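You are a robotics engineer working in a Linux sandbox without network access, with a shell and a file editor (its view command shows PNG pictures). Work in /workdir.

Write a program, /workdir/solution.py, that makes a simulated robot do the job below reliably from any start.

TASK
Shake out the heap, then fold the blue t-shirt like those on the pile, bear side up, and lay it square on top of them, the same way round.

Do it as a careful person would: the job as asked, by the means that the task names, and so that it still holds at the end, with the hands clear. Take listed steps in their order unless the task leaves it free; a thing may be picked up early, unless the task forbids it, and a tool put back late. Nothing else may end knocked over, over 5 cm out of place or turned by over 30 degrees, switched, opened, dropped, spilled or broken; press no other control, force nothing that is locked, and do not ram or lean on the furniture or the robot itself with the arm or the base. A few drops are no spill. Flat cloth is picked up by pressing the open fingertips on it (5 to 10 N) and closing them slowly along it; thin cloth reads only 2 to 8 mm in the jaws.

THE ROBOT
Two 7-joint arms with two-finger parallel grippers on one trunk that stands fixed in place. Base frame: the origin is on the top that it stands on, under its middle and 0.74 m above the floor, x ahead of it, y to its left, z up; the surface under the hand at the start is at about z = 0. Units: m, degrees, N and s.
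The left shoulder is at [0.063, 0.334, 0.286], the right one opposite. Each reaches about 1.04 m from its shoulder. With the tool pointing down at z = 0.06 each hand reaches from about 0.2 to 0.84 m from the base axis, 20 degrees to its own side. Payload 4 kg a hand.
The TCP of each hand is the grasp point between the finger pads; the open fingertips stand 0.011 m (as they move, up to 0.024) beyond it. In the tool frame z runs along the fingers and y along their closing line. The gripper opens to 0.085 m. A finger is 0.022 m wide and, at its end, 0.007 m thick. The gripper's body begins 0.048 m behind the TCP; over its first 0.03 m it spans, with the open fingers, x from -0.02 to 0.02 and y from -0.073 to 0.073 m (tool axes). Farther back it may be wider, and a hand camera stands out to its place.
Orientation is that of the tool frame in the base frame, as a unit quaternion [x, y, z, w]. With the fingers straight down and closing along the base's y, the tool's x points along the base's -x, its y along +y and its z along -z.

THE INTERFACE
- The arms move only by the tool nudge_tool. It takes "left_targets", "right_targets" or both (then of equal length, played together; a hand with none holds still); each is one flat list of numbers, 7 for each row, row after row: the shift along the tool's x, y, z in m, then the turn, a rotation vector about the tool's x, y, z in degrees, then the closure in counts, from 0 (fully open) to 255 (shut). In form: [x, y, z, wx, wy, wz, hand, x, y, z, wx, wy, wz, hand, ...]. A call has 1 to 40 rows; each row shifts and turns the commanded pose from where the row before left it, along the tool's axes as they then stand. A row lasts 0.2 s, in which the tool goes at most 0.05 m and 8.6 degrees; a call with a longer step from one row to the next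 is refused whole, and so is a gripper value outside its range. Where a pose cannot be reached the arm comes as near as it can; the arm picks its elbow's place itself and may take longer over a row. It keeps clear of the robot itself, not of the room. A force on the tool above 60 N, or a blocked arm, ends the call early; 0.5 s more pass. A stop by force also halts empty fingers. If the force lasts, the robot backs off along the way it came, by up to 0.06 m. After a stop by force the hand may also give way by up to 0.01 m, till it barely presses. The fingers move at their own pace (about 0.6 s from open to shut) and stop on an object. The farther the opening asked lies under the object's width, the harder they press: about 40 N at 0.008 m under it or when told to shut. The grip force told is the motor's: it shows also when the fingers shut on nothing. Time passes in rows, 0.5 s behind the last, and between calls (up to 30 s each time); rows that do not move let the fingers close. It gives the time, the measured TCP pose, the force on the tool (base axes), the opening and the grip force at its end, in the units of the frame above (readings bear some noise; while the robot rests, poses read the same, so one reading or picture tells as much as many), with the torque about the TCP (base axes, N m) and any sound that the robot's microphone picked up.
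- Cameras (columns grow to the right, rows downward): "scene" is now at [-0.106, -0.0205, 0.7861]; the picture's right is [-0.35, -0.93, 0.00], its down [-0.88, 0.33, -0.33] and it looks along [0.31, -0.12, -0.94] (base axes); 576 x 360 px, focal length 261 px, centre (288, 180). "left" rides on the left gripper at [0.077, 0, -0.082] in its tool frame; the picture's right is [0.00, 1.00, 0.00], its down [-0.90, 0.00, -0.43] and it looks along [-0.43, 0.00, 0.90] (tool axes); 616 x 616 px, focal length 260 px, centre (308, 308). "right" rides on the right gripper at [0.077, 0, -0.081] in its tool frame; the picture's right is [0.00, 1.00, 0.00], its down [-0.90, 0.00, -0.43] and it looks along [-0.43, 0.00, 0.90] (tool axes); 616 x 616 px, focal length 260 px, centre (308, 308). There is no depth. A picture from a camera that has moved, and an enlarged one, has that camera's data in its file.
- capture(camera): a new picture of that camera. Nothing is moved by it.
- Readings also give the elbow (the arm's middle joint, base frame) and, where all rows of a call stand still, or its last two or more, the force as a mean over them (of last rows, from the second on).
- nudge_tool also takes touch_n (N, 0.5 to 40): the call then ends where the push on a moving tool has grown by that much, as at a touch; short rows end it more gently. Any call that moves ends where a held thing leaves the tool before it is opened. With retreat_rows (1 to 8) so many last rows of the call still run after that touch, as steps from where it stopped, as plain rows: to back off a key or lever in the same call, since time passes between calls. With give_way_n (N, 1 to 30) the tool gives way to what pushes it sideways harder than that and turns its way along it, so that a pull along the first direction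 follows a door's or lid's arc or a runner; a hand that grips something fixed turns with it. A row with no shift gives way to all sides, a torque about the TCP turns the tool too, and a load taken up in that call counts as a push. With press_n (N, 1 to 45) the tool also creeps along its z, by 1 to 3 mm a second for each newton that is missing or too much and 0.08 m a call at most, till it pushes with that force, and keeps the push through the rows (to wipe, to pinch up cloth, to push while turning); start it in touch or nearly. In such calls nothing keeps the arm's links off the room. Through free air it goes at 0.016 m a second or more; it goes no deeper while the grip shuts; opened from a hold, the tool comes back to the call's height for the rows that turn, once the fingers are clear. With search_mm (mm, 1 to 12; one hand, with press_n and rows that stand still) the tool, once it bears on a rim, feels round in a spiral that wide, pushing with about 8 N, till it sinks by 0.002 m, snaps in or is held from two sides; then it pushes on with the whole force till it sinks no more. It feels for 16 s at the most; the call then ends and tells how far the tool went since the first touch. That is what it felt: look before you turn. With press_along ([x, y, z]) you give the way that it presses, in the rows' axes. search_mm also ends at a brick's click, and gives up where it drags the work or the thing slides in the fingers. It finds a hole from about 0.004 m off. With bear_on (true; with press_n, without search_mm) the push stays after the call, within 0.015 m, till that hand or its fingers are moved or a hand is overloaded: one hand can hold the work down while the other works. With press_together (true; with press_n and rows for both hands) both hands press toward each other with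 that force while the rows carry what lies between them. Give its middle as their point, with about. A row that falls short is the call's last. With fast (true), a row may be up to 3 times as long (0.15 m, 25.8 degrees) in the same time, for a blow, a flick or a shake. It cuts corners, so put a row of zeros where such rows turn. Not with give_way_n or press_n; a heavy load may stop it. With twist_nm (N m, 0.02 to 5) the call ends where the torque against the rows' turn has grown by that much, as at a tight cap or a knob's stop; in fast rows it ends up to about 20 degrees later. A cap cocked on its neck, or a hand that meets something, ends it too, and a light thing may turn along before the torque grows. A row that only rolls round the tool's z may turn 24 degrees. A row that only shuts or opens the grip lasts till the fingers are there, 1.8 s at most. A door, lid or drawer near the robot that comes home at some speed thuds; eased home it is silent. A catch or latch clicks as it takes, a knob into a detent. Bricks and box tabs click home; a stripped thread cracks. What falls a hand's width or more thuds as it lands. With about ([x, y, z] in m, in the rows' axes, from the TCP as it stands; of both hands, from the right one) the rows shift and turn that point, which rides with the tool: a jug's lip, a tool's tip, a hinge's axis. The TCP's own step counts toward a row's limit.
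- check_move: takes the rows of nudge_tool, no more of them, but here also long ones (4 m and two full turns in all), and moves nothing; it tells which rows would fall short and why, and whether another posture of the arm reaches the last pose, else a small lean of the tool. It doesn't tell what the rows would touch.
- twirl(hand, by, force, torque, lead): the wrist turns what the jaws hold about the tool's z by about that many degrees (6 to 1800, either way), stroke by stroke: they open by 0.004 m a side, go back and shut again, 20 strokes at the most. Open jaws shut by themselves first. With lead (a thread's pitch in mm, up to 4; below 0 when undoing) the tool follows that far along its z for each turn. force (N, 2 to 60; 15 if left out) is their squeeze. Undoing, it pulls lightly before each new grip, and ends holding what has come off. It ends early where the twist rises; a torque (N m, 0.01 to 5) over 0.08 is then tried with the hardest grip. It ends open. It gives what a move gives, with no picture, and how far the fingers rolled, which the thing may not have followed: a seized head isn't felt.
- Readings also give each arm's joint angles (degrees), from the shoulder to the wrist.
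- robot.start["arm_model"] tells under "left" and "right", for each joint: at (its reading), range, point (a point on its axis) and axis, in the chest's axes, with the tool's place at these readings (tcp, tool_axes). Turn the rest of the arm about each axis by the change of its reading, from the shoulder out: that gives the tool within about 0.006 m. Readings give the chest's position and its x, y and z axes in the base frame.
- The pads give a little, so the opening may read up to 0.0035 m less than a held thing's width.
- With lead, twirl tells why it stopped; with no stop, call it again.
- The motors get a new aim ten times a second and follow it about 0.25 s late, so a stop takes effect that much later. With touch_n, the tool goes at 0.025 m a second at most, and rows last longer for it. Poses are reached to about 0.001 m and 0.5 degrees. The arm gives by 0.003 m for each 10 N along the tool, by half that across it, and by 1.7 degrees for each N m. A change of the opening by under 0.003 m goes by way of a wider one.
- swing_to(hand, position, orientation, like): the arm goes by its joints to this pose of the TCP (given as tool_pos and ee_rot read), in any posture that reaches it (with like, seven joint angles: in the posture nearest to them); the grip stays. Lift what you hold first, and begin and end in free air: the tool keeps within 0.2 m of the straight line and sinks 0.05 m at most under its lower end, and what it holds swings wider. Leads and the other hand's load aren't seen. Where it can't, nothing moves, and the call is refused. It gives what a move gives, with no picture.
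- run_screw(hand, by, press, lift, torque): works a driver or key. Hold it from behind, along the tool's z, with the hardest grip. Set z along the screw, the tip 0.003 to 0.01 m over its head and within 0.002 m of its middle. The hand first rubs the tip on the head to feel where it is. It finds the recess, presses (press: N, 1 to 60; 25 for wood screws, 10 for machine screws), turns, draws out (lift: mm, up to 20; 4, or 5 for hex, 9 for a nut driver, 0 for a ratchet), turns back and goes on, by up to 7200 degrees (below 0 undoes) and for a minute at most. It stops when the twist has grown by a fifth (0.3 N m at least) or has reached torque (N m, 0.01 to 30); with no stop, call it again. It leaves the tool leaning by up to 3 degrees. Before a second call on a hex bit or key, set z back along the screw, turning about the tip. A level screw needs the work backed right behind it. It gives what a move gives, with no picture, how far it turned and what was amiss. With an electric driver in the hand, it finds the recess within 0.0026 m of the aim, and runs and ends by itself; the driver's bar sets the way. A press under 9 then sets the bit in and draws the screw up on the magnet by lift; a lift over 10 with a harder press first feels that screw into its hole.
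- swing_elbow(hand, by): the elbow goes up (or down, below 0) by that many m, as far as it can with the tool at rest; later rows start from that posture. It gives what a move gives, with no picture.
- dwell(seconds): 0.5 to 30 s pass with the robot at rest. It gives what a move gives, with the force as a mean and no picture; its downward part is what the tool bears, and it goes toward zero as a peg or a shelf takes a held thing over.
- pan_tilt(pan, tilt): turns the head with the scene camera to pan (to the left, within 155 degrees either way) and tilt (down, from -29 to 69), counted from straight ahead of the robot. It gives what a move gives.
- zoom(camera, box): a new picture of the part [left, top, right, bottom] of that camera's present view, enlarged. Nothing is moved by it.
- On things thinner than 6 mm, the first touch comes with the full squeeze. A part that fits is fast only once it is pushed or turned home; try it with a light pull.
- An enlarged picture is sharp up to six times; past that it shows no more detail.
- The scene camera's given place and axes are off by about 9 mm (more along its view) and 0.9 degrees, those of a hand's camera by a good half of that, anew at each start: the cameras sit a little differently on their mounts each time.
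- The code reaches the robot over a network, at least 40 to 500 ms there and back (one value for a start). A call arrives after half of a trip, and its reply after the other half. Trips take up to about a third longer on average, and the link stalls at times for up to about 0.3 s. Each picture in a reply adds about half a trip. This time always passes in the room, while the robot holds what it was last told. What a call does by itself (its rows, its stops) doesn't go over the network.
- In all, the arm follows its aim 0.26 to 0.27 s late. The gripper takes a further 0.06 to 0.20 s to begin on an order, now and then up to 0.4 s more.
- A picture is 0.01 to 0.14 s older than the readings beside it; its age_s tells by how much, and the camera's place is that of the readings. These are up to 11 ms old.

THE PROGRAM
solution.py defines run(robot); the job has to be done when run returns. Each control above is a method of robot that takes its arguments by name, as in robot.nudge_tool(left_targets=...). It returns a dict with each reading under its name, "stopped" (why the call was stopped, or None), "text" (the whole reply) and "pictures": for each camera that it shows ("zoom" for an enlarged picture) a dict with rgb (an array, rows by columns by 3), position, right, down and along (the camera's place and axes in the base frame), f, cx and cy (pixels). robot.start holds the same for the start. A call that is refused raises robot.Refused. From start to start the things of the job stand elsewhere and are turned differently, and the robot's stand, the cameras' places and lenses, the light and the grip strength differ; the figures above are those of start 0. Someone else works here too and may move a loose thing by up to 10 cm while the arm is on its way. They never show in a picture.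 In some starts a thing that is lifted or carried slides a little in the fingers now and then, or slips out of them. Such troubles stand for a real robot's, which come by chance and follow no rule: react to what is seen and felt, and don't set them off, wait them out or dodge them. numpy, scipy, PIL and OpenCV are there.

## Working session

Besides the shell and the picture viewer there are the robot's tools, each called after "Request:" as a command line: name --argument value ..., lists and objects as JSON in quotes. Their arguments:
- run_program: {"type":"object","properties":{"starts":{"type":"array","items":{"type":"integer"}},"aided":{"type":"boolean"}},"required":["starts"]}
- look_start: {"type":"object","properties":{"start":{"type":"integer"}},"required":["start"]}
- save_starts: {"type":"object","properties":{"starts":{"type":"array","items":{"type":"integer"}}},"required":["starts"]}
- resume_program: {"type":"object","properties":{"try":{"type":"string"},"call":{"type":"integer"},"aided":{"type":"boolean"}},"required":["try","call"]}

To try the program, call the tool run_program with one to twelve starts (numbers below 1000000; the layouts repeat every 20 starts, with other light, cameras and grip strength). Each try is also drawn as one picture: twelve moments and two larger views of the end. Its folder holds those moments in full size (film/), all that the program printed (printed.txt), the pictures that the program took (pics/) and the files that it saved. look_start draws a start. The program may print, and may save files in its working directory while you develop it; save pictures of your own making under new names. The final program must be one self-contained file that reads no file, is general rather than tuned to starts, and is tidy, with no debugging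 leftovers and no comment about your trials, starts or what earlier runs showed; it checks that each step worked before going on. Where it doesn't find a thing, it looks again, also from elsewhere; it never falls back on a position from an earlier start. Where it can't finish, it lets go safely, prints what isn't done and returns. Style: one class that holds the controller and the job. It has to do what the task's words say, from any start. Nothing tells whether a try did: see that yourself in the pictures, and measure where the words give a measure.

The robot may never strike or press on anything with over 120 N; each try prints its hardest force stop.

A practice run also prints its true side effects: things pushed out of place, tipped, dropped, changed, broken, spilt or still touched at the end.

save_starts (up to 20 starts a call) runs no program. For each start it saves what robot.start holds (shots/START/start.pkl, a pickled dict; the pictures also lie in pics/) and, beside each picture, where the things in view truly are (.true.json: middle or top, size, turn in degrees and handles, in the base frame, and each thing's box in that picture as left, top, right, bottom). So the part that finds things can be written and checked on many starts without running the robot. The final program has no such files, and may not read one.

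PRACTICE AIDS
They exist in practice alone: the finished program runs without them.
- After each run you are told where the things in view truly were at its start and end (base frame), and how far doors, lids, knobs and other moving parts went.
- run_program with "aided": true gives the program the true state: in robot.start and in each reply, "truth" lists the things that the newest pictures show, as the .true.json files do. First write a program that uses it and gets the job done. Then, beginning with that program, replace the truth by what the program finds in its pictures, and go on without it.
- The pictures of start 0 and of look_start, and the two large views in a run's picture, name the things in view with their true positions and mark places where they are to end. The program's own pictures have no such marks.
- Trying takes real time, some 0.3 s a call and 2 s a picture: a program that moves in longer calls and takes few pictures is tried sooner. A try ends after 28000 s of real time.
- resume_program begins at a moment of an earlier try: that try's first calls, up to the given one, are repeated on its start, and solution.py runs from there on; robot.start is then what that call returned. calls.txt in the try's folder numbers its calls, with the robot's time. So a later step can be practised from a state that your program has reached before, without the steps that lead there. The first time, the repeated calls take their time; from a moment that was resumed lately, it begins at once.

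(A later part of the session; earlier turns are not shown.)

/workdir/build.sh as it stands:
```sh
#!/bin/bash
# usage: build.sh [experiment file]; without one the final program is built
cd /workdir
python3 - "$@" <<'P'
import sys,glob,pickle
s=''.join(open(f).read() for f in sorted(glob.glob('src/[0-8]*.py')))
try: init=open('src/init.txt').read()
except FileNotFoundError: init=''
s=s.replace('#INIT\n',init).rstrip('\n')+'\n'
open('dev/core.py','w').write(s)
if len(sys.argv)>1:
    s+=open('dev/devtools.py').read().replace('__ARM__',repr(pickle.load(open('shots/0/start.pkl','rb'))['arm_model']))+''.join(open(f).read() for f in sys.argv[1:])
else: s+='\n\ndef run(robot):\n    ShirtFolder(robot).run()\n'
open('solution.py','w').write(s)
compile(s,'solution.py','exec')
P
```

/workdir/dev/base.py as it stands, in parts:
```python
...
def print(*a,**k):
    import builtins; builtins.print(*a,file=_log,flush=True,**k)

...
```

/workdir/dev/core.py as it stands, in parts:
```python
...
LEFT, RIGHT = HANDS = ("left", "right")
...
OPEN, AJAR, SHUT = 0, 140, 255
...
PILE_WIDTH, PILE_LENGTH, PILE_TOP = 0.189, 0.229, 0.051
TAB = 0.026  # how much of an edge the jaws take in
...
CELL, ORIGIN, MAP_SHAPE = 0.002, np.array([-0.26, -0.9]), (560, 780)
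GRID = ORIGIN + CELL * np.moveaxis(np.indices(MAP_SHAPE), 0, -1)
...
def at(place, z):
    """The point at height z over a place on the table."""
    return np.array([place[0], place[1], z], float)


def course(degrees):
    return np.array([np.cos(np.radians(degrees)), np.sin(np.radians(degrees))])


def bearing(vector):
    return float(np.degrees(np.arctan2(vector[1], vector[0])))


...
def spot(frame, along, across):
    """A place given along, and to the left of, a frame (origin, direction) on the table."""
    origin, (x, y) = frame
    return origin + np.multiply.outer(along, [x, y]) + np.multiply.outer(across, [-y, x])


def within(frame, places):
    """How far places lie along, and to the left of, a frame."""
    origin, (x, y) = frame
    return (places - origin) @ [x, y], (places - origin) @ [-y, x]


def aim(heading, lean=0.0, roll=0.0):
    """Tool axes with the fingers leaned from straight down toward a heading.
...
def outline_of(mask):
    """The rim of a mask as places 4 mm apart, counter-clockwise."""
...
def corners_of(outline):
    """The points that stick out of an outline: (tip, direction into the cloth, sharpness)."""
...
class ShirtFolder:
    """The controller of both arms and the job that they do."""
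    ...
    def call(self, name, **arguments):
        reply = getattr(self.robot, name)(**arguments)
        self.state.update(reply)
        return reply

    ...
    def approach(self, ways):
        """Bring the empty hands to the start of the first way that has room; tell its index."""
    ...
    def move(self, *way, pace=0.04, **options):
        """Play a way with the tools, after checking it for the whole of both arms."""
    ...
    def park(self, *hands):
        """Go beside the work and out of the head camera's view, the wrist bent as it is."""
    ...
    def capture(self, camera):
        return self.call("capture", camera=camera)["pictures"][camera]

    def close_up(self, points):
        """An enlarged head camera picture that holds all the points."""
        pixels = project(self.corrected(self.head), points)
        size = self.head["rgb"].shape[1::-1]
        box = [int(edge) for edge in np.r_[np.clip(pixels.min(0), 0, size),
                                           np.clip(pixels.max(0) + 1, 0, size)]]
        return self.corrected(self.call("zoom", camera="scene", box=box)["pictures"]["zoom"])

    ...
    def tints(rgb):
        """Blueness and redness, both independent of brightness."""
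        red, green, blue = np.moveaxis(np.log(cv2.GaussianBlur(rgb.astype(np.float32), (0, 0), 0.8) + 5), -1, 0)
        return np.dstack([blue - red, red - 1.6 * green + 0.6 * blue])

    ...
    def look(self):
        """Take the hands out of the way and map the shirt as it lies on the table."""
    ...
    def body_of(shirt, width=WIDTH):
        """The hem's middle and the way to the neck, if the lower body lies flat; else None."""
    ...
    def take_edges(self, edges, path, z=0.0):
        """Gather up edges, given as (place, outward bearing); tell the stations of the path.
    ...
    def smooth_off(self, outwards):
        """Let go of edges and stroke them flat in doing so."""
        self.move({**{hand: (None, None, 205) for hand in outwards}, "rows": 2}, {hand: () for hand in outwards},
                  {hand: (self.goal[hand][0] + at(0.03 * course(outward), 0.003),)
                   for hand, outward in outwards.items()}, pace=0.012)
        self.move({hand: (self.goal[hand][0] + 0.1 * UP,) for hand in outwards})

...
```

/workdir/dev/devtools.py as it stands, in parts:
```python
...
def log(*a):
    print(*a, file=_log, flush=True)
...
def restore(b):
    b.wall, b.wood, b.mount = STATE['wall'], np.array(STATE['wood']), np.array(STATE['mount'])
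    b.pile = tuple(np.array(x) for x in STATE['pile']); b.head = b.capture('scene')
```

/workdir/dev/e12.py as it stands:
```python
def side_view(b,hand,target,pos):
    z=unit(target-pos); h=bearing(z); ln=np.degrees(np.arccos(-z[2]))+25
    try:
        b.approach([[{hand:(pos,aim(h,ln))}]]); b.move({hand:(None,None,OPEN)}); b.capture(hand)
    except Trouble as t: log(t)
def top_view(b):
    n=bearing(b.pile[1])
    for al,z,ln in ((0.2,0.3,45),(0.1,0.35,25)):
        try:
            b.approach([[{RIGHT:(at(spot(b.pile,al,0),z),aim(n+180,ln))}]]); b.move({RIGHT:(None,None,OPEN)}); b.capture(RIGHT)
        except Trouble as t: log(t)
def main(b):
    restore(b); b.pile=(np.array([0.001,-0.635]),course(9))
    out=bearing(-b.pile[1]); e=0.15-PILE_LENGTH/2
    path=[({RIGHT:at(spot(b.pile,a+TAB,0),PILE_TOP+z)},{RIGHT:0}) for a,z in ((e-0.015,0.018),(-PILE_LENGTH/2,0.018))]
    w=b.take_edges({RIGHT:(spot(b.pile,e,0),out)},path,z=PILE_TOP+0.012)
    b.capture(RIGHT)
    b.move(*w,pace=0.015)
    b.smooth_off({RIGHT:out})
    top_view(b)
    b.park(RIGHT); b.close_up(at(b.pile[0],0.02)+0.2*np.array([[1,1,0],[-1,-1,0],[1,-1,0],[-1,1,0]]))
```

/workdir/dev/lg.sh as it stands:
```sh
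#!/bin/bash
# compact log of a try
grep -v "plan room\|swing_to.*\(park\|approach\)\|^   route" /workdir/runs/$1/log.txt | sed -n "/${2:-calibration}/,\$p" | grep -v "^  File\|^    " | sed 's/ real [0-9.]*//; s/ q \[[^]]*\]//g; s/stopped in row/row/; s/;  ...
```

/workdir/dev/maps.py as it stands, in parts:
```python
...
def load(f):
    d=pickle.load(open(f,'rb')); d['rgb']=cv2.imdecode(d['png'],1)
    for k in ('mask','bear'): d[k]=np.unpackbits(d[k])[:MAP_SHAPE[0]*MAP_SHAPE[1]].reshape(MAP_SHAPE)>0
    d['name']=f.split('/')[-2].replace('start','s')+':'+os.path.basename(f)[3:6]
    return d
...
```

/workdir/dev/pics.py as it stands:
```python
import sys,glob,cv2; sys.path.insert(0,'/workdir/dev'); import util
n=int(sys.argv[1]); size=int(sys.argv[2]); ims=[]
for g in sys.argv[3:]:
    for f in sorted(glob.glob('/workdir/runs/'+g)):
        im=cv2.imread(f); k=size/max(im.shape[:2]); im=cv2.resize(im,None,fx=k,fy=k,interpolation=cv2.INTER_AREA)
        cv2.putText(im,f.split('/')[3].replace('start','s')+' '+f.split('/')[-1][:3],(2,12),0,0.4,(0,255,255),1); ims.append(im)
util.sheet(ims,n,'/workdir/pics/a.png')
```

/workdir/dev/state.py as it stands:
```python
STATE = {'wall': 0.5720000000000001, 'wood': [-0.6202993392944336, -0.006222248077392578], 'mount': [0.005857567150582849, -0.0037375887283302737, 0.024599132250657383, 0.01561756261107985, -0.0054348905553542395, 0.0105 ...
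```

```bash
cd /workdir && cat runs/016_start5/log.txt | head -30; ls runs/016_start5/film runs/016_start5/pics
```

```text
[1] capture real 0.7 t=577.4 capture<restore
   truth {'own_corners': [[0.197, -0.555, 0.006], [0.222, -0.659, 0.009], [0.151, -0.646, 0.017], [0.113, -0.568, 0.051]], 'neck': [0.198, -0.599, 0.029], 'lies_open': 0.28, 'top_z': 0.079}
   plan room 0.032 cpu 0.08
   route 3 cpu 0.09
[2] swing_to real 1.5 t=580.5 approach<pinch | r [0.0091, -0.6528, 0.1427] w 0.0848 F [0.9, -0.5, 0.7] q [-39, 62, 65, 97, -11, 79, -66] m 0.082 dq 1
[3] swing_to real 0.7 t=581.8 approach<pinch | r [-0.0274, -0.6417, 0.1251] w 0.0848 F [-0.3, -0.8, -0.3] q [-47, 61, 60, 98, -10, 76, -59] m 0.076 dq 0
[4] swing_to real 1.4 t=584.5 approach<pinch | r [-0.0341, -0.5307, 0.1779] w 0.0848 F [0.3, 0.6, -0.2] q [-80, 36, 24, 108, 6, 83, -23] m 0.081 dq 0
[5] swing_to real 1.4 t=587.2 approach<pinch | r [-0.0772, -0.4483, 0.2709] w 0.0848 F [-1.0, 0.2, 0.0] q [-110, 12, -8, 118, 21, 90, 15] m 0.059 dq 4
[6] swing_to real 0.5 t=588.2 approach<pinch | r [-0.0798, -0.4454, 0.2745] w 0.0848 F [-0.7, -0.2, 0.4] q [-109, 11, -8, 118, 22, 90, 16] m 0.057 dq 5
[7] swing_to real 1.2 t=590.8 approach<pinch | r [0.045, -0.6294, 0.1979] w 0.0848 F [-0.4, -0.2, -0.1] q [-105, 10, -15, 118, 4, 55, 8] m 0.062 dq 5
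[8] nudge_tool real 1.9 t=592.3 pinch<take_edges | r [0.0438, -0.6299, 0.0987] w 0.0383 F [0.4, 0.3, -0.9] q [-103, 22, -13, 127, 10, 34, 1] m 0.039 e 1.7
[9] nudge_tool real 9.9 t=594.6 pinch<take_edges | r [0.0601, -0.6264, 0.0883] w 0.0001 F [0.2, 1.3, -0.2] q [-99, 23, -12, 129, 10, 32, -2] m 0.035 e 9.8
Traceback (most recent call last):
  File "solution.py", line 945, in run
    try: main(b)
         ~~~~^^^
  File "solution.py", line 966, in main
    w=b.take_edges({RIGHT:(spot(b.pile,e,0),out)},path,z=PILE_TOP+0.012)
  File "solution.py", line 855, in take_edges
    return ways[self.pinch(ways, drift={hand: -0.017 * course(edges[hand][1]) for hand in edges})][2:]
                ~~~~~~~~~~^^^^^^^^^^^^^^^^^^^^^^^^^^^^^^^^^^^^^^^^^^^^^^^^^^^^^^^^^^^^^^^^^^^^^^^
  File "solution.py", line 750, in pinch
    self.check_hold(*low)
    ~~~~~~~~~~~~~~~^^^^^^
  File "solution.py", line 756, in check_hold
    raise Trouble(f"the {hand} hand holds no cloth")
<run_path>.Trouble: the right hand holds no cloth

runs/016_start5/film:
00_347s.png
01_365s.png
02_386s.png
03_407s.png
04_431s.png
05_454s.png
06_478s.png
07_505s.png
08_533s.png
09_564s.png
10_578s.png
11_595s.png

runs/016_start5/pics:
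307_right.json
307_right.png
308_scene.json
308_scene.png
```

View /workdir/runs/016_start5/film.png

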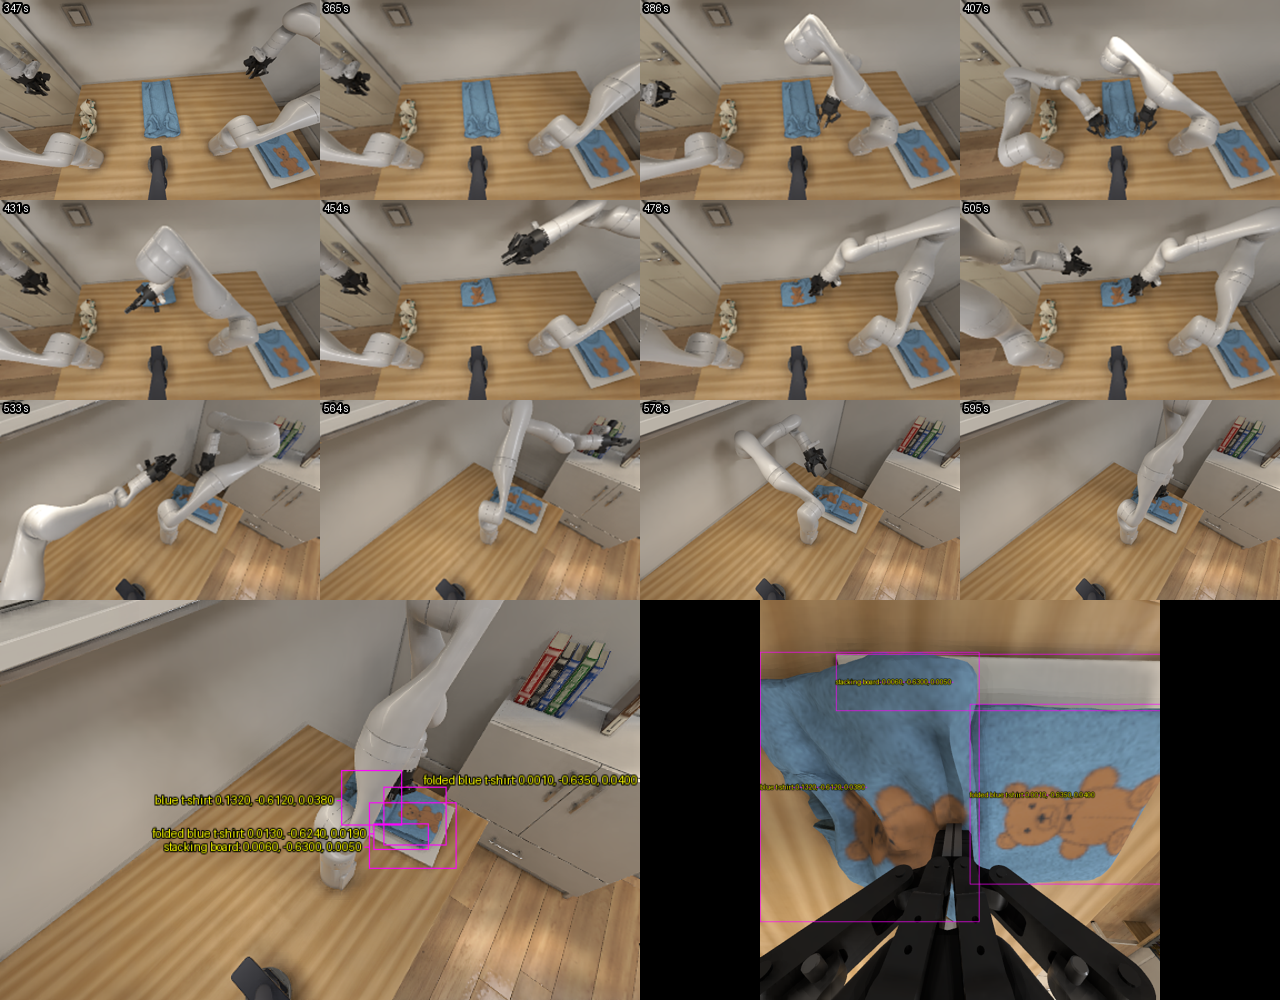

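```bash
cd /workdir && sed -i 's/z=PILE_TOP+0.012)/z=PILE_TOP-0.002)/' dev/e12.py && ./build.sh dev/state.py dev/e12.py
```

```text
(no output)
```

Request:
resume_program --try "015_start5" --call 257 --aided true

```text
start 5: the program ran to its end; ended at 635 s after 28 calls; force stops 0; side effects: none; picture: runs/017_start5/film.png
truly, at the start (base frame, m): blue t-shirt middle [0.041, -0.137, 0.032], its own corners (two of the hem, then the upper outer ends) [[0.046, -0.216, 0.001], [0.036, -0.144, 0.001], [0.139, -0.088, 0.001], [-0.036, -0.192, 0.001]], the middle of its top edge [0.063, -0.053, 0.005], 21% lying open
truly, at the end (base frame, m): blue t-shirt middle [0.007, -0.628, 0.062], its own corners (two of the hem, then the upper outer ends) [[0.085, -0.571, 0.055], [0.108, -0.668, 0.052], [0.033, -0.659, 0.055], [-0.013, -0.587, 0.063]], the middle of its top edge [0.092, -0.609, 0.076], 30% lying open; guest towel middle [0.297, 0.399, 0.023], its own corners [[0.422, 0.428, 0.001], [0.309, 0.441, 0.004], [0.151, 0.456, 0.003], [0.284, 0.357, 0.017]], 18% lying open; folded blue t-shirt middle [0.008, -0.624, 0.019], turned -83.0 degrees; stacking board middle [0.006, -0.63, 0.005], turned -82.0 degrees
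```

```bash
cd /workdir && dev/lg.sh 017_start5 restore; python3 dev/pics.py 2 620 '017_start5/pics/*right.png' '017_start5/pics/*zoom.png'
```

```text
[1] capture t=577.4 capture<restore
   truth {'C': [[0.197, -0.555, 0.006], [0.222, -0.659, 0.009], [0.151, -0.646, 0.017], [0.113, -0.568, 0.051]], 'neck': [0.198, -0.599, 0.029], 'lies_open': 0.28, 'top_z': 0.079}
[8] nudge_tool t=593.1 pinch<take_edges | r [0.044, -0.6297, 0.0852] w 0.0385 F [-0.5, 0.4, 0.7] m 0.037 e 1.7
[9] nudge_tool t=595.4 pinch<take_edges | r [0.0601, -0.6273, 0.0796] w 0.0029 F [-1.5, -1.7, 4.3] m 0.034 e 4.8
[10] capture t=595.4 capture
   truth {'C': [[0.197, -0.554, 0.006], [0.222, -0.659, 0.009], [0.151, -0.646, 0.016], [0.114, -0.568, 0.049]], 'neck': [0.198, -0.599, 0.029], 'lies_open': 0.27, 'top_z': 0.08}
[11] nudge_tool t=598.6  | r [-0.0772, -0.6471, 0.0872] w 0.0029 F [0.2, -0.5, 0.0] m 0.036 e 3.9
[12] nudge_tool t=600.9 smooth_off | r [-0.1067, -0.6516, 0.0904] w 0.0168 F [-0.7, 0.0, -0.8] m 0.040 e 3.9
[13] nudge_tool t=602.4 smooth_off | r [-0.1076, -0.6523, 0.1909] w 0.0168 F [-1.1, -0.9, 0.1] m 0.060 e 2.9
[19] nudge_tool t=618.5 top_view | r [0.1983, -0.604, 0.2995] w 0.0854 F [0.3, -0.3, -0.9] m 0.051 e 0.2
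[20] capture t=618.5 capture<top_view
   truth {'C': [[0.085, -0.571, 0.055], [0.108, -0.668, 0.052], [0.033, -0.659, 0.055], [-0.013, -0.587, 0.063]], 'neck': [0.092, -0.609, 0.076], 'lies_open': 0.3, 'top_z': 0.091}
the arms have no room for the next move
[28] zoom t=634.6 close_up
   truth {'C': [[0.085, -0.571, 0.055], [0.108, -0.668, 0.052], [0.033, -0.659, 0.055], [-0.013, -0.587, 0.063]], 'neck': [0.092, -0.609, 0.076], 'lies_open': 0.3, 'top_z': 0.091}
```

View /workdir/pics/a.png

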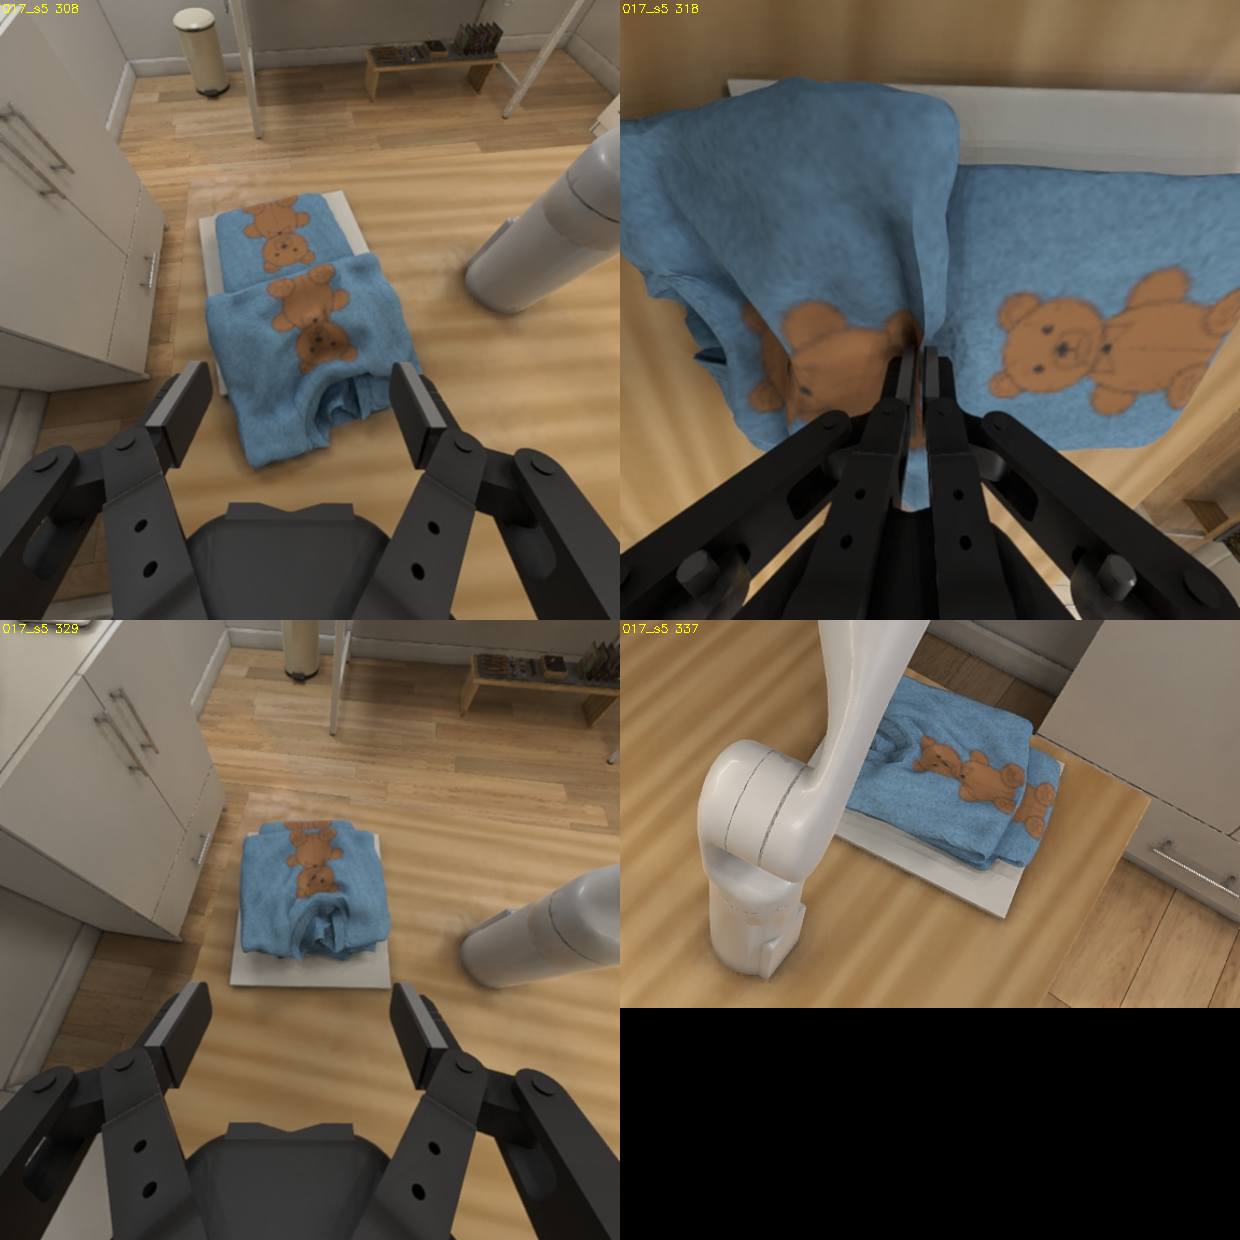

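```bash
cd /workdir && python3 dev/maps.py 0.8 6 '011_start*' '010_start*'; python3 -c "
import cv2; print(cv2.imread('pics/a.png').shape)"
```

```text
(1728, 1824, 3)
```

View /workdir/pics/a.png

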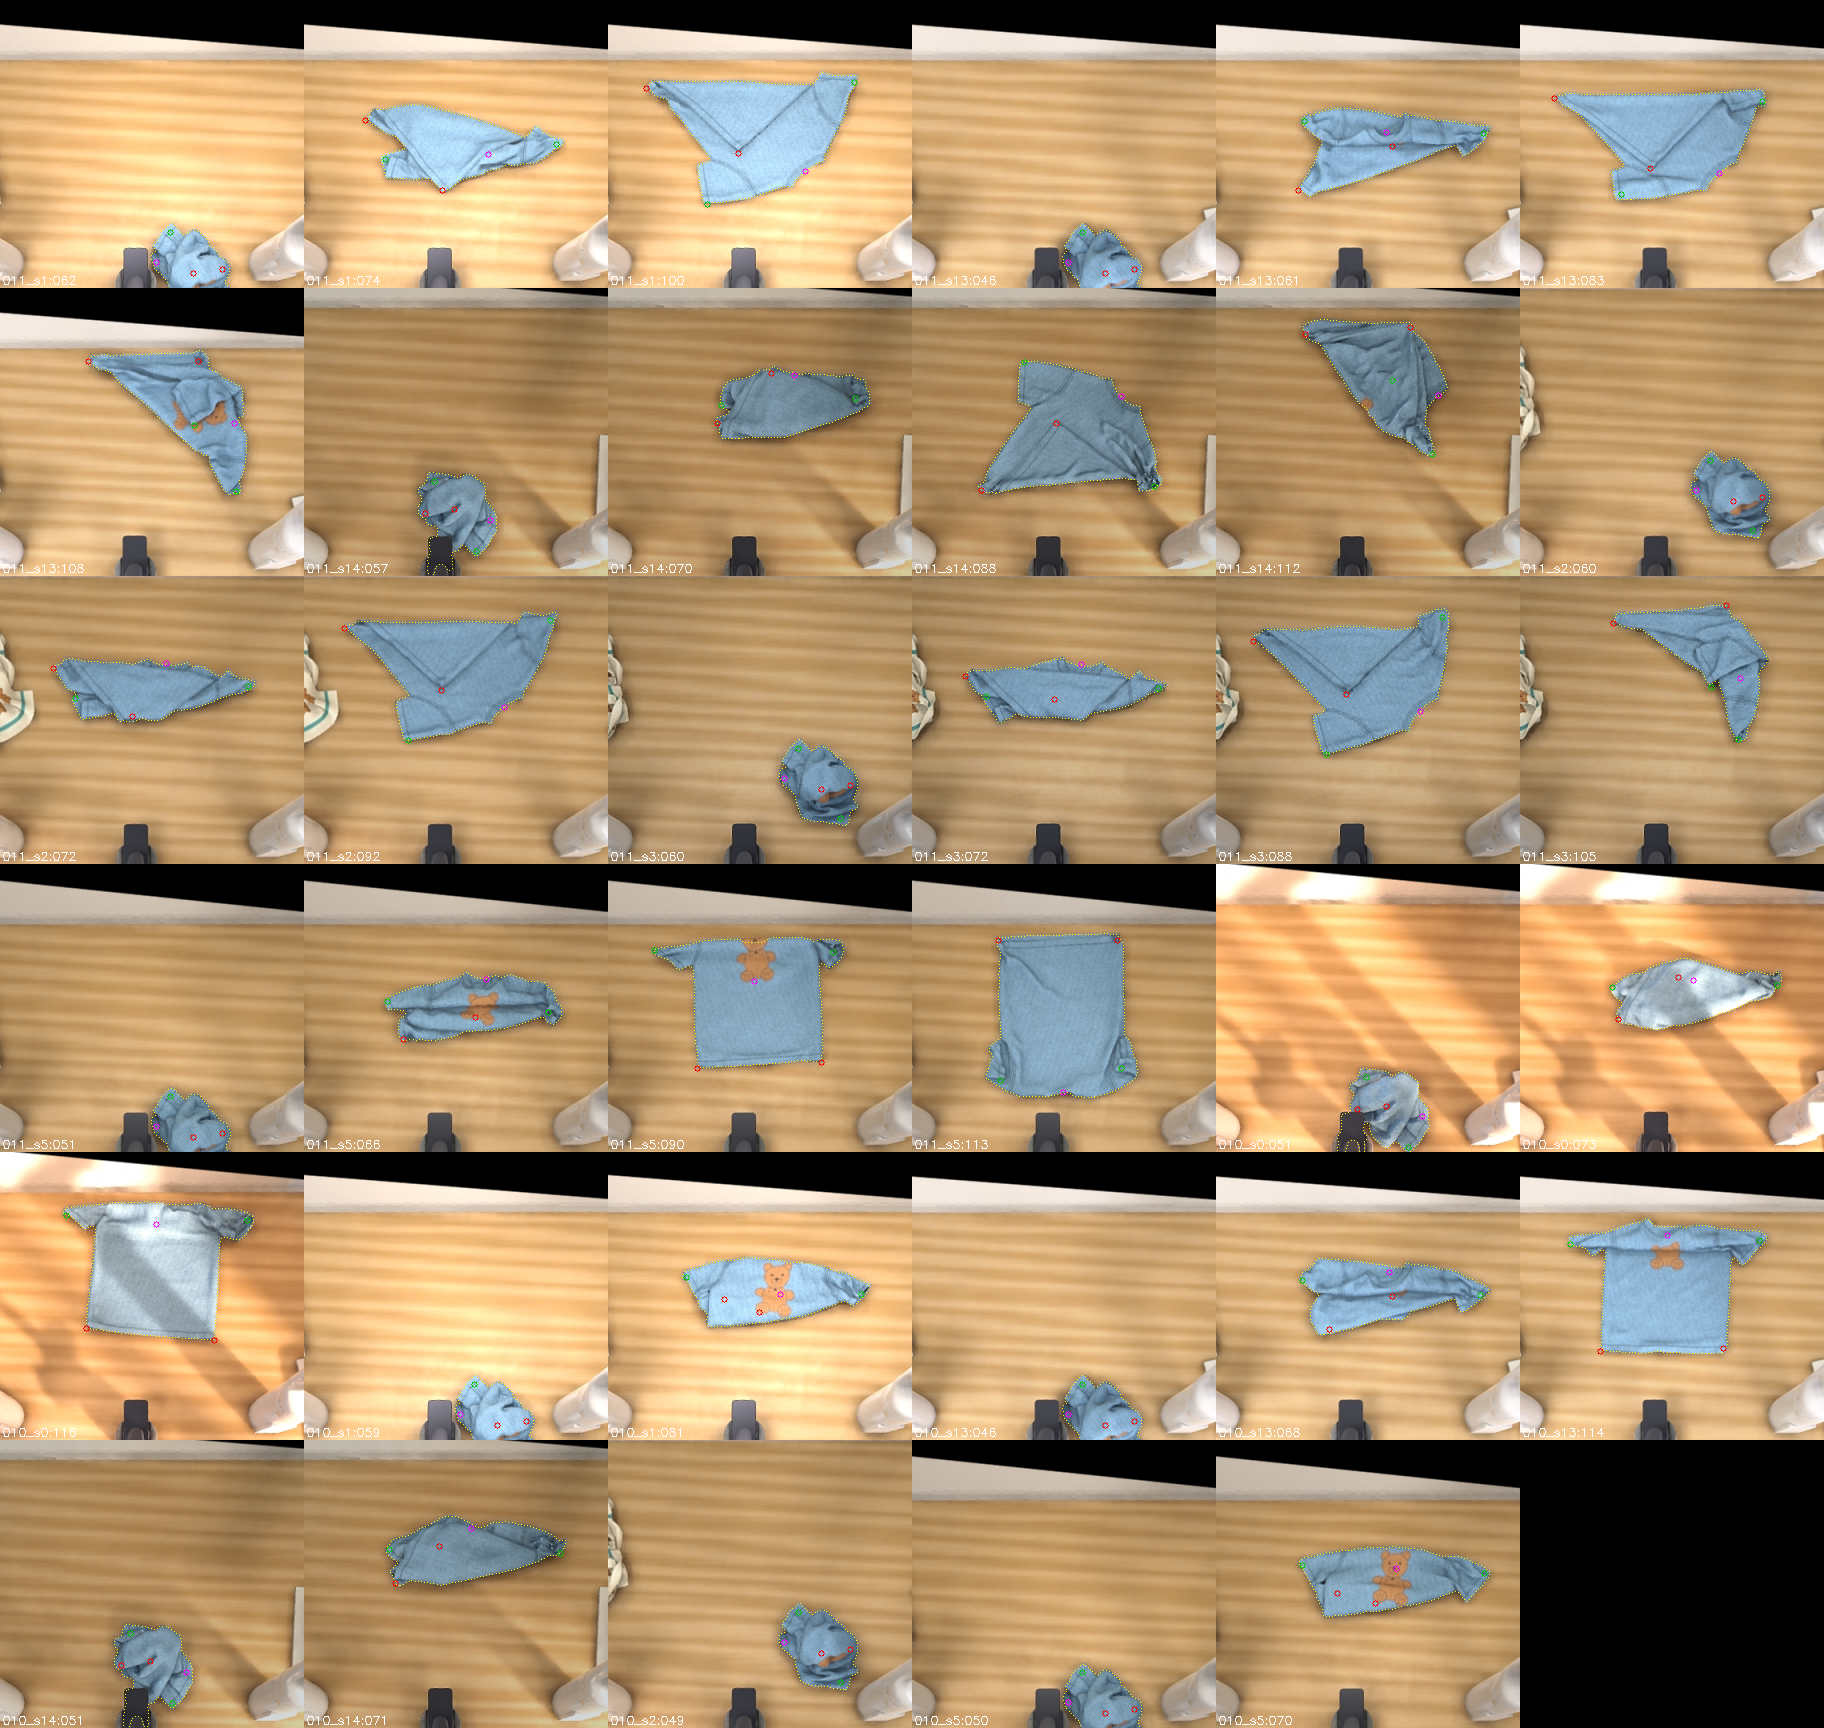

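```bash
cd /workdir && sed -n '200,206p' runs/015_start5/calls.txt; cat > dev/e13.py <<'E'
def top_view(b):
    n=bearing(b.pile[1])
    for al,z,ln in ((0.12,0.3,30),):
        try:
            b.approach([[{RIGHT:(at(spot(b.pile,al,0),z),aim(n+180,ln))}]]); b.move({RIGHT:(None,None,OPEN)}); b.capture(RIGHT)
        except Trouble as t: log(t)
def main(b):
    restore(b); b.pile=(np.array([0.001,-0.635]),course(9))
    s=b.look(); o=s['outline']
    y=s['middle'][1]; fold=(np.array([o[np.abs(o[:,1]-y)<0.03,0].min()+0.003,y]),course(0))
    neck=9
    stops=[(spot(fold,TAB-0.02,-0.02),15,0.025),((0.3,y-0.13),60,0.025),((0.32,-0.45),85,0.025),((0.3,-0.56),60,0.025),(spot(b.pile,0.23,-0.02),20,0.04),(spot(b.pile,0.16,-0.015),9,0.1),(spot(b.pile,0.11,-0.01),9,0.11),(spot(b.pile,0.05,0),9,0.10),(spot(b.pile,-0.03,0),9,0.075),(spot(b.pile,TAB-PILE_LENGTH/2,0),9,0.069)]
    path=[({RIGHT:at(p,z)},{RIGHT:h}) for p,h,z in stops]
    w=b.take_edges({RIGHT:(fold[0],180)},path)
    b.call('pan_tilt',pan=-50,tilt=55); b.head=b.capture('scene')
    def shot(): b.close_up(at(b.goal[RIGHT][0],0.02)+0.28*np.array([[1,1,0],[-.4,-.4,0],[1,-.4,0],[-.4,1,0]])); b.capture(RIGHT)
    b.move(*w[:5],pace=0.025); shot()
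    b.move(*w[5:8],pace=0.02); shot()
    b.move(*w[8:],pace=0.015)
    b.smooth_off({RIGHT:189})
    top_view(b)
    b.park(RIGHT); b.close_up(at(b.pile[0],0.02)+0.2*np.array([[1,1,0],[-1,-1,0],[1,-1,0],[-1,1,0]]))
E
./build.sh dev/state.py dev/e13.py
```

```text
200 442.6 s swing_to
201 445.2 s swing_to
202 447.6 s swing_to
203 447.8 s zoom
204 451.5 s swing_to
205 453.6 s swing_to
206 456.3 s swing_to
```

Request:
resume_program --try "015_start5" --call 203 --aided true

```text
start 5: the program ran to its end; ended at 503 s after 30 calls; force stops 0; side effects: none; picture: runs/018_start5/film.png
truly, at the start (base frame, m): blue t-shirt middle [0.041, -0.137, 0.032], its own corners (two of the hem, then the upper outer ends) [[0.046, -0.216, 0.001], [0.036, -0.144, 0.001], [0.139, -0.088, 0.001], [-0.036, -0.192, 0.001]], the middle of its top edge [0.063, -0.053, 0.005], 21% lying open
truly, at the end (base frame, m): blue t-shirt middle [0.002, -0.633, 0.064], its own corners (two of the hem, then the upper outer ends) [[0.084, -0.579, 0.056], [0.107, -0.671, 0.06], [0.033, -0.663, 0.062], [-0.015, -0.593, 0.063]], the middle of its top edge [0.089, -0.62, 0.082], 30% lying open; guest towel middle [0.297, 0.399, 0.023], its own corners [[0.422, 0.428, 0.001], [0.309, 0.441, 0.004], [0.151, 0.456, 0.003], [0.284, 0.357, 0.017]], 18% lying open; folded blue t-shirt middle [-0.001, -0.635, 0.04], turned -81.0 degrees; folded blue t-shirt middle [0.012, -0.624, 0.019], turned -83.0 degrees; stacking board middle [0.006, -0.63, 0.005], turned -82.0 degrees
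```

```bash
cd /workdir && dev/lg.sh 018_start5 restore; python3 dev/pics.py 4 460 '018_start5/pics/*right.png' '018_start5/pics/*zoom.png'
```

```text
[1] capture t=447.8 capture<restore
   truth {'C': [[0.524, 0.007, 0.008], [0.535, -0.099, 0.007], [0.465, -0.076, 0.005], [0.423, 0.01, 0.011]], 'neck': [0.516, -0.036, 0.03], 'lies_open': 0.31, 'top_z': 0.048}
[2] zoom t=447.8 close_up<look
   truth {'C': [[0.524, 0.007, 0.008], [0.535, -0.099, 0.007], [0.465, -0.076, 0.005], [0.423, 0.01, 0.011]], 'neck': [0.516, -0.036, 0.03], 'lies_open': 0.31, 'top_z': 0.048}
[10] swing_elbow t=466.1 set_elbow<approach<pinch<take_edges | r [0.3541, -0.0422, 0.1347] w 0.0167 F [-0.4, -0.1, -0.8] m 0.051
[11] nudge_tool t=467.7 pinch<take_edges | r [0.3542, -0.0435, 0.0347] w 0.0387 F [-0.5, -0.5, 0.8] m 0.044 e 1.3
[12] nudge_tool t=470.0 pinch<take_edges | r [0.371, -0.0424, 0.0285] w 0.0033 F [-1.0, 1.5, 4.5] m 0.042 e 6.4
[13] pan_tilt t=471.7 _run_code
[14] capture t=471.7 capture
   truth {'C': [[0.524, 0.007, 0.008], [0.535, -0.099, 0.007], [0.464, -0.076, 0.005], [0.424, 0.01, 0.012]], 'neck': [0.516, -0.036, 0.03], 'lies_open': 0.28, 'top_z': 0.047}
[15] nudge_tool t=479.1  | r [0.2354, -0.6186, 0.0621] w 0.0033 F [-0.3, 0.1, -0.5] m 0.053 e 1.9
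[16] zoom t=479.1 close_up<shot
   truth {'C': [[0.314, -0.469, 0.009], [0.393, -0.538, 0.009], [0.325, -0.57, 0.005], [0.244, -0.539, 0.016]], 'neck': [0.339, -0.505, 0.03], 'lies_open': 0.29, 'top_z': 0.053}
[17] capture t=479.1 capture<shot
   truth {'C': [[0.314, -0.469, 0.009], [0.393, -0.538, 0.009], [0.325, -0.57, 0.005], [0.244, -0.539, 0.016]], 'neck': [0.339, -0.505, 0.03], 'lies_open': 0.29, 'top_z': 0.053}
[18] nudge_tool t=482.8  | r [0.0605, -0.6271, 0.121] w 0.0033 F [0.5, -0.5, -0.6] m 0.035 e 2.4
[19] zoom t=482.8 close_up<shot
   truth {'C': [[0.193, -0.563, 0.005], [0.211, -0.664, 0.007], [0.142, -0.648, 0.023], [0.113, -0.574, 0.056]], 'neck': [0.195, -0.605, 0.03], 'lies_open': 0.26, 'top_z': 0.113}
[20] capture t=482.8 capture<shot
   truth {'C': [[0.193, -0.563, 0.005], [0.211, -0.664, 0.007], [0.142, -0.648, 0.023], [0.113, -0.574, 0.056]], 'neck': [0.195, -0.605, 0.03], 'lies_open': 0.26, 'top_z': 0.113}
[21] nudge_tool t=486.1  | r [-0.0763, -0.651, 0.0887] w 0.0033 F [0.4, -0.3, -0.2] m 0.040 e 3.3
[22] nudge_tool t=488.8 smooth_off | r [-0.1055, -0.6566, 0.0929] w 0.0168 F [0.8, -0.4, 0.3] m 0.045 e 3.8
[23] nudge_tool t=490.3 smooth_off | r [-0.108, -0.6564, 0.1934] w 0.0168 F [0.4, 0.6, 0.1] m 0.040 e 2.7
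[26] nudge_tool t=498.5 top_view | r [0.1194, -0.6163, 0.3001] w 0.085 F [-0.3, -0.5, -0.6] m 0.010 e 0.2
[27] capture t=498.5 capture<top_view
   truth {'C': [[0.084, -0.579, 0.056], [0.107, -0.671, 0.06], [0.033, -0.663, 0.062], [-0.015, -0.593, 0.063]], 'neck': [0.089, -0.62, 0.082], 'lies_open': 0.3, 'top_z': 0.101}
[30] zoom t=502.5 close_up
   truth {'C': [[0.084, -0.579, 0.056], [0.107, -0.671, 0.06], [0.033, -0.663, 0.062], [-0.015, -0.593, 0.063]], 'neck': [0.089, -0.62, 0.082], 'lies_open': 0.3, 'top_z': 0.101}
```

View /workdir/pics/a.png

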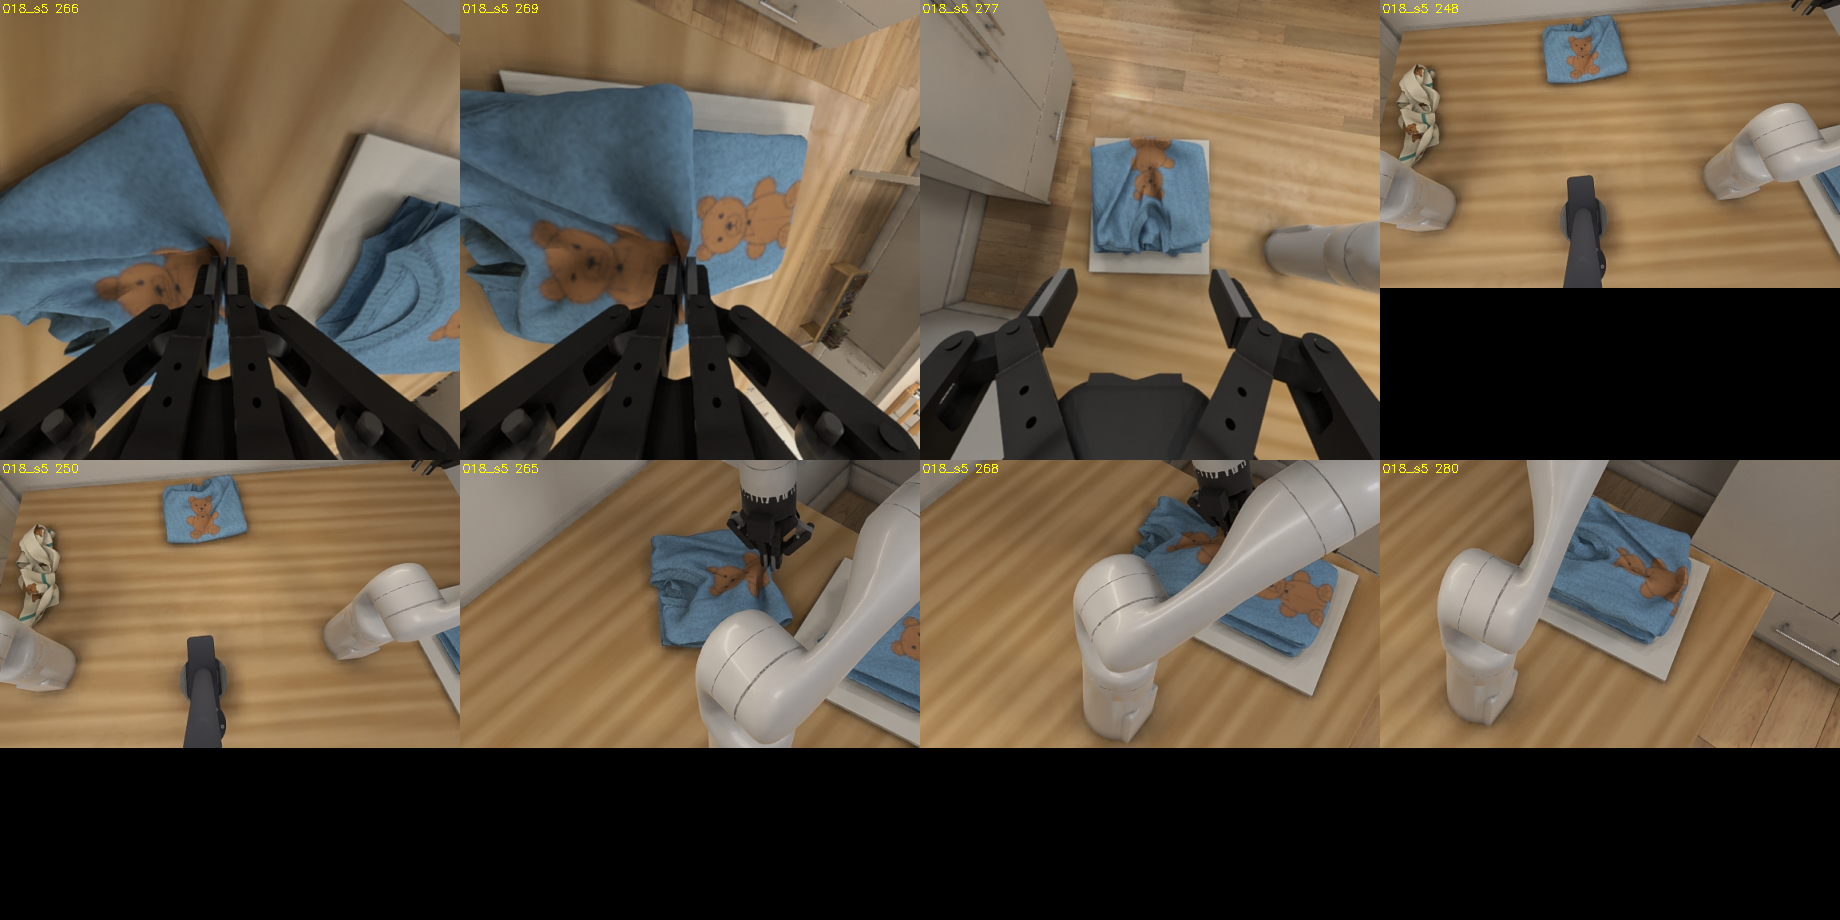

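```bash
cd /workdir && cat > /tmp/t1.py <<'E'
import sys,glob; sys.path.insert(0,'/workdir/dev')
from maps import *
np.set_printoptions(precision=3,suppress=True,linewidth=200)
for f in sorted(glob.glob('/workdir/runs/01[01]_*/map*.pkl')):
    d=load(f); m=d['mask']; s=dict(mask=m,outline=outline_of(m),middle=GRID[m].mean(0))
    b=ShirtFolder.body_of(s)
    t=ShirtFolder.tints(d['rgb'])-d['wood']
    c=corners_of(s['outline']); ext=max((np.linalg.norm(p[0]-q[0]) for p in c for q in c),default=0)
    msg=f"{d['name']} area {m.sum()*CELL**2:.3f} ext {ext:.2f} blue {np.percentile(t[m&~d['bear']][:,0],[10,50,90])} wood {d['wood']}"
    if b:
        al,ac=within(b,GRID); box=(al>0.01)&(al<0.19)&(np.abs(ac)<0.145); out=(al<0.17)&((al<-0.015)|(np.abs(ac)>0.175))
        msg+=f" body {b[0]} {bearing(b[1]):.0f} fill {m[box].mean():.3f} out {m[out].sum()*CELL**2:.4f} len {al[m].max():.3f}"
    print(msg)
E
python3 /tmp/t1.py
```

```text
010_s0:051 area 0.036 ext 0.28 blue [0.765 0.971 1.114] wood [-0.805  0.069]
010_s0:073 area 0.049 ext 0.43 blue [0.836 0.944 0.982] wood [-0.805  0.069]
010_s0:116 area 0.114 ext 0.50 blue [0.889 0.944 0.965] wood [-0.805  0.069] body [ 0.26  -0.035] -5 fill 1.000 out 0.0000 len 0.340
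010_s1:059 area 0.029 ext 0.24 blue [0.841 0.936 0.999] wood [-0.593  0.011]
010_s1:081 area 0.057 ext 0.47 blue [0.673 0.924 0.95 ] wood [-0.593  0.011]
010_s13:046 area 0.029 ext 0.24 blue [0.849 0.966 1.027] wood [-0.574 -0.002]
010_s13:068 area 0.056 ext 0.47 blue [0.878 0.962 0.996] wood [-0.574 -0.002]
010_s13:114 area 0.110 ext 0.50 blue [0.912 0.955 0.972] wood [-0.574 -0.002] body [ 0.217 -0.022] -1 fill 1.000 out 0.0000 len 0.335
010_s14:051 area 0.034 ext 0.30 blue [0.74  0.974 1.034] wood [-0.674  0.005]
010_s14:071 area 0.052 ext 0.45 blue [0.907 0.977 1.001] wood [-0.674  0.005]
010_s2:049 area 0.030 ext 0.24 blue [0.822 0.984 1.045] wood [-0.607  0.007]
010_s5:050 area 0.029 ext 0.24 blue [0.865 0.974 1.031] wood [-0.62  -0.006]
010_s5:070 area 0.059 ext 0.48 blue [0.768 0.964 0.998] wood [-0.62  -0.006]
011_s1:062 area 0.029 ext 0.24 blue [0.842 0.936 1.001] wood [-0.594  0.011]
011_s1:074 area 0.060 ext 0.49 blue [0.869 0.925 0.949] wood [-0.594  0.011]
011_s1:100 area 0.104 ext 0.52 blue [0.891 0.927 0.946] wood [-0.594  0.011] body [0.344 0.133] -74 fill 0.960 out 0.0021 len 0.451
011_s13:046 area 0.029 ext 0.24 blue [0.843 0.965 1.026] wood [-0.573 -0.002]
011_s13:061 area 0.059 ext 0.50 blue [0.888 0.964 0.991] wood [-0.573 -0.002]
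011_s13:083 area 0.092 ext 0.52 blue [0.933 0.955 0.969] wood [-0.573 -0.002]
011_s13:108 area 0.065 ext 0.50 blue [0.797 0.961 0.996] wood [-0.573 -0.002]
011_s14:057 area 0.034 ext 0.30 blue [0.744 0.976 1.036] wood [-0.675  0.005]
011_s14:070 area 0.051 ext 0.38 blue [0.917 0.976 0.998] wood [-0.675  0.005]
011_s14:088 area 0.097 ext 0.46 blue [0.949 0.975 1.   ] wood [-0.675  0.005]
011_s14:112 area 0.066 ext 0.46 blue [0.925 0.988 1.03 ] wood [-0.675  0.005]
011_s2:060 area 0.030 ext 0.24 blue [0.823 0.985 1.049] wood [-0.608  0.007]
011_s2:072 area 0.053 ext 0.50 blue [0.875 0.978 0.998] wood [-0.608  0.007]
011_s2:092 area 0.101 ext 0.53 blue [0.948 0.982 0.998] wood [-0.608  0.007]
011_s3:060 area 0.029 ext 0.24 blue [0.821 0.95  1.022] wood [-0.55  -0.005]
011_s3:072 area 0.051 ext 0.50 blue [0.869 0.935 0.955] wood [-0.55  -0.005]
011_s3:088 area 0.103 ext 0.49 blue [0.917 0.938 0.957] wood [-0.55  -0.005]
011_s3:105 area 0.053 ext 0.44 blue [0.852 0.936 0.964] wood [-0.55  -0.005]
011_s5:051 area 0.029 ext 0.24 blue [0.864 0.974 1.033] wood [-0.62  -0.006]
011_s5:066 area 0.051 ext 0.42 blue [0.795 0.96  0.995] wood [-0.62  -0.006]
011_s5:090 area 0.107 ext 0.50 blue [0.918 0.961 0.985] wood [-0.62  -0.006] body [ 0.217 -0.043] 3 fill 1.000 out 0.0000 len 0.319
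011_s5:113 area 0.130 ext 0.49 blue [0.952 0.964 0.983] wood [-0.62  -0.006] body [ 0.542 -0.033] -179 fill 1.000 out 0.0000 len 0.408
```

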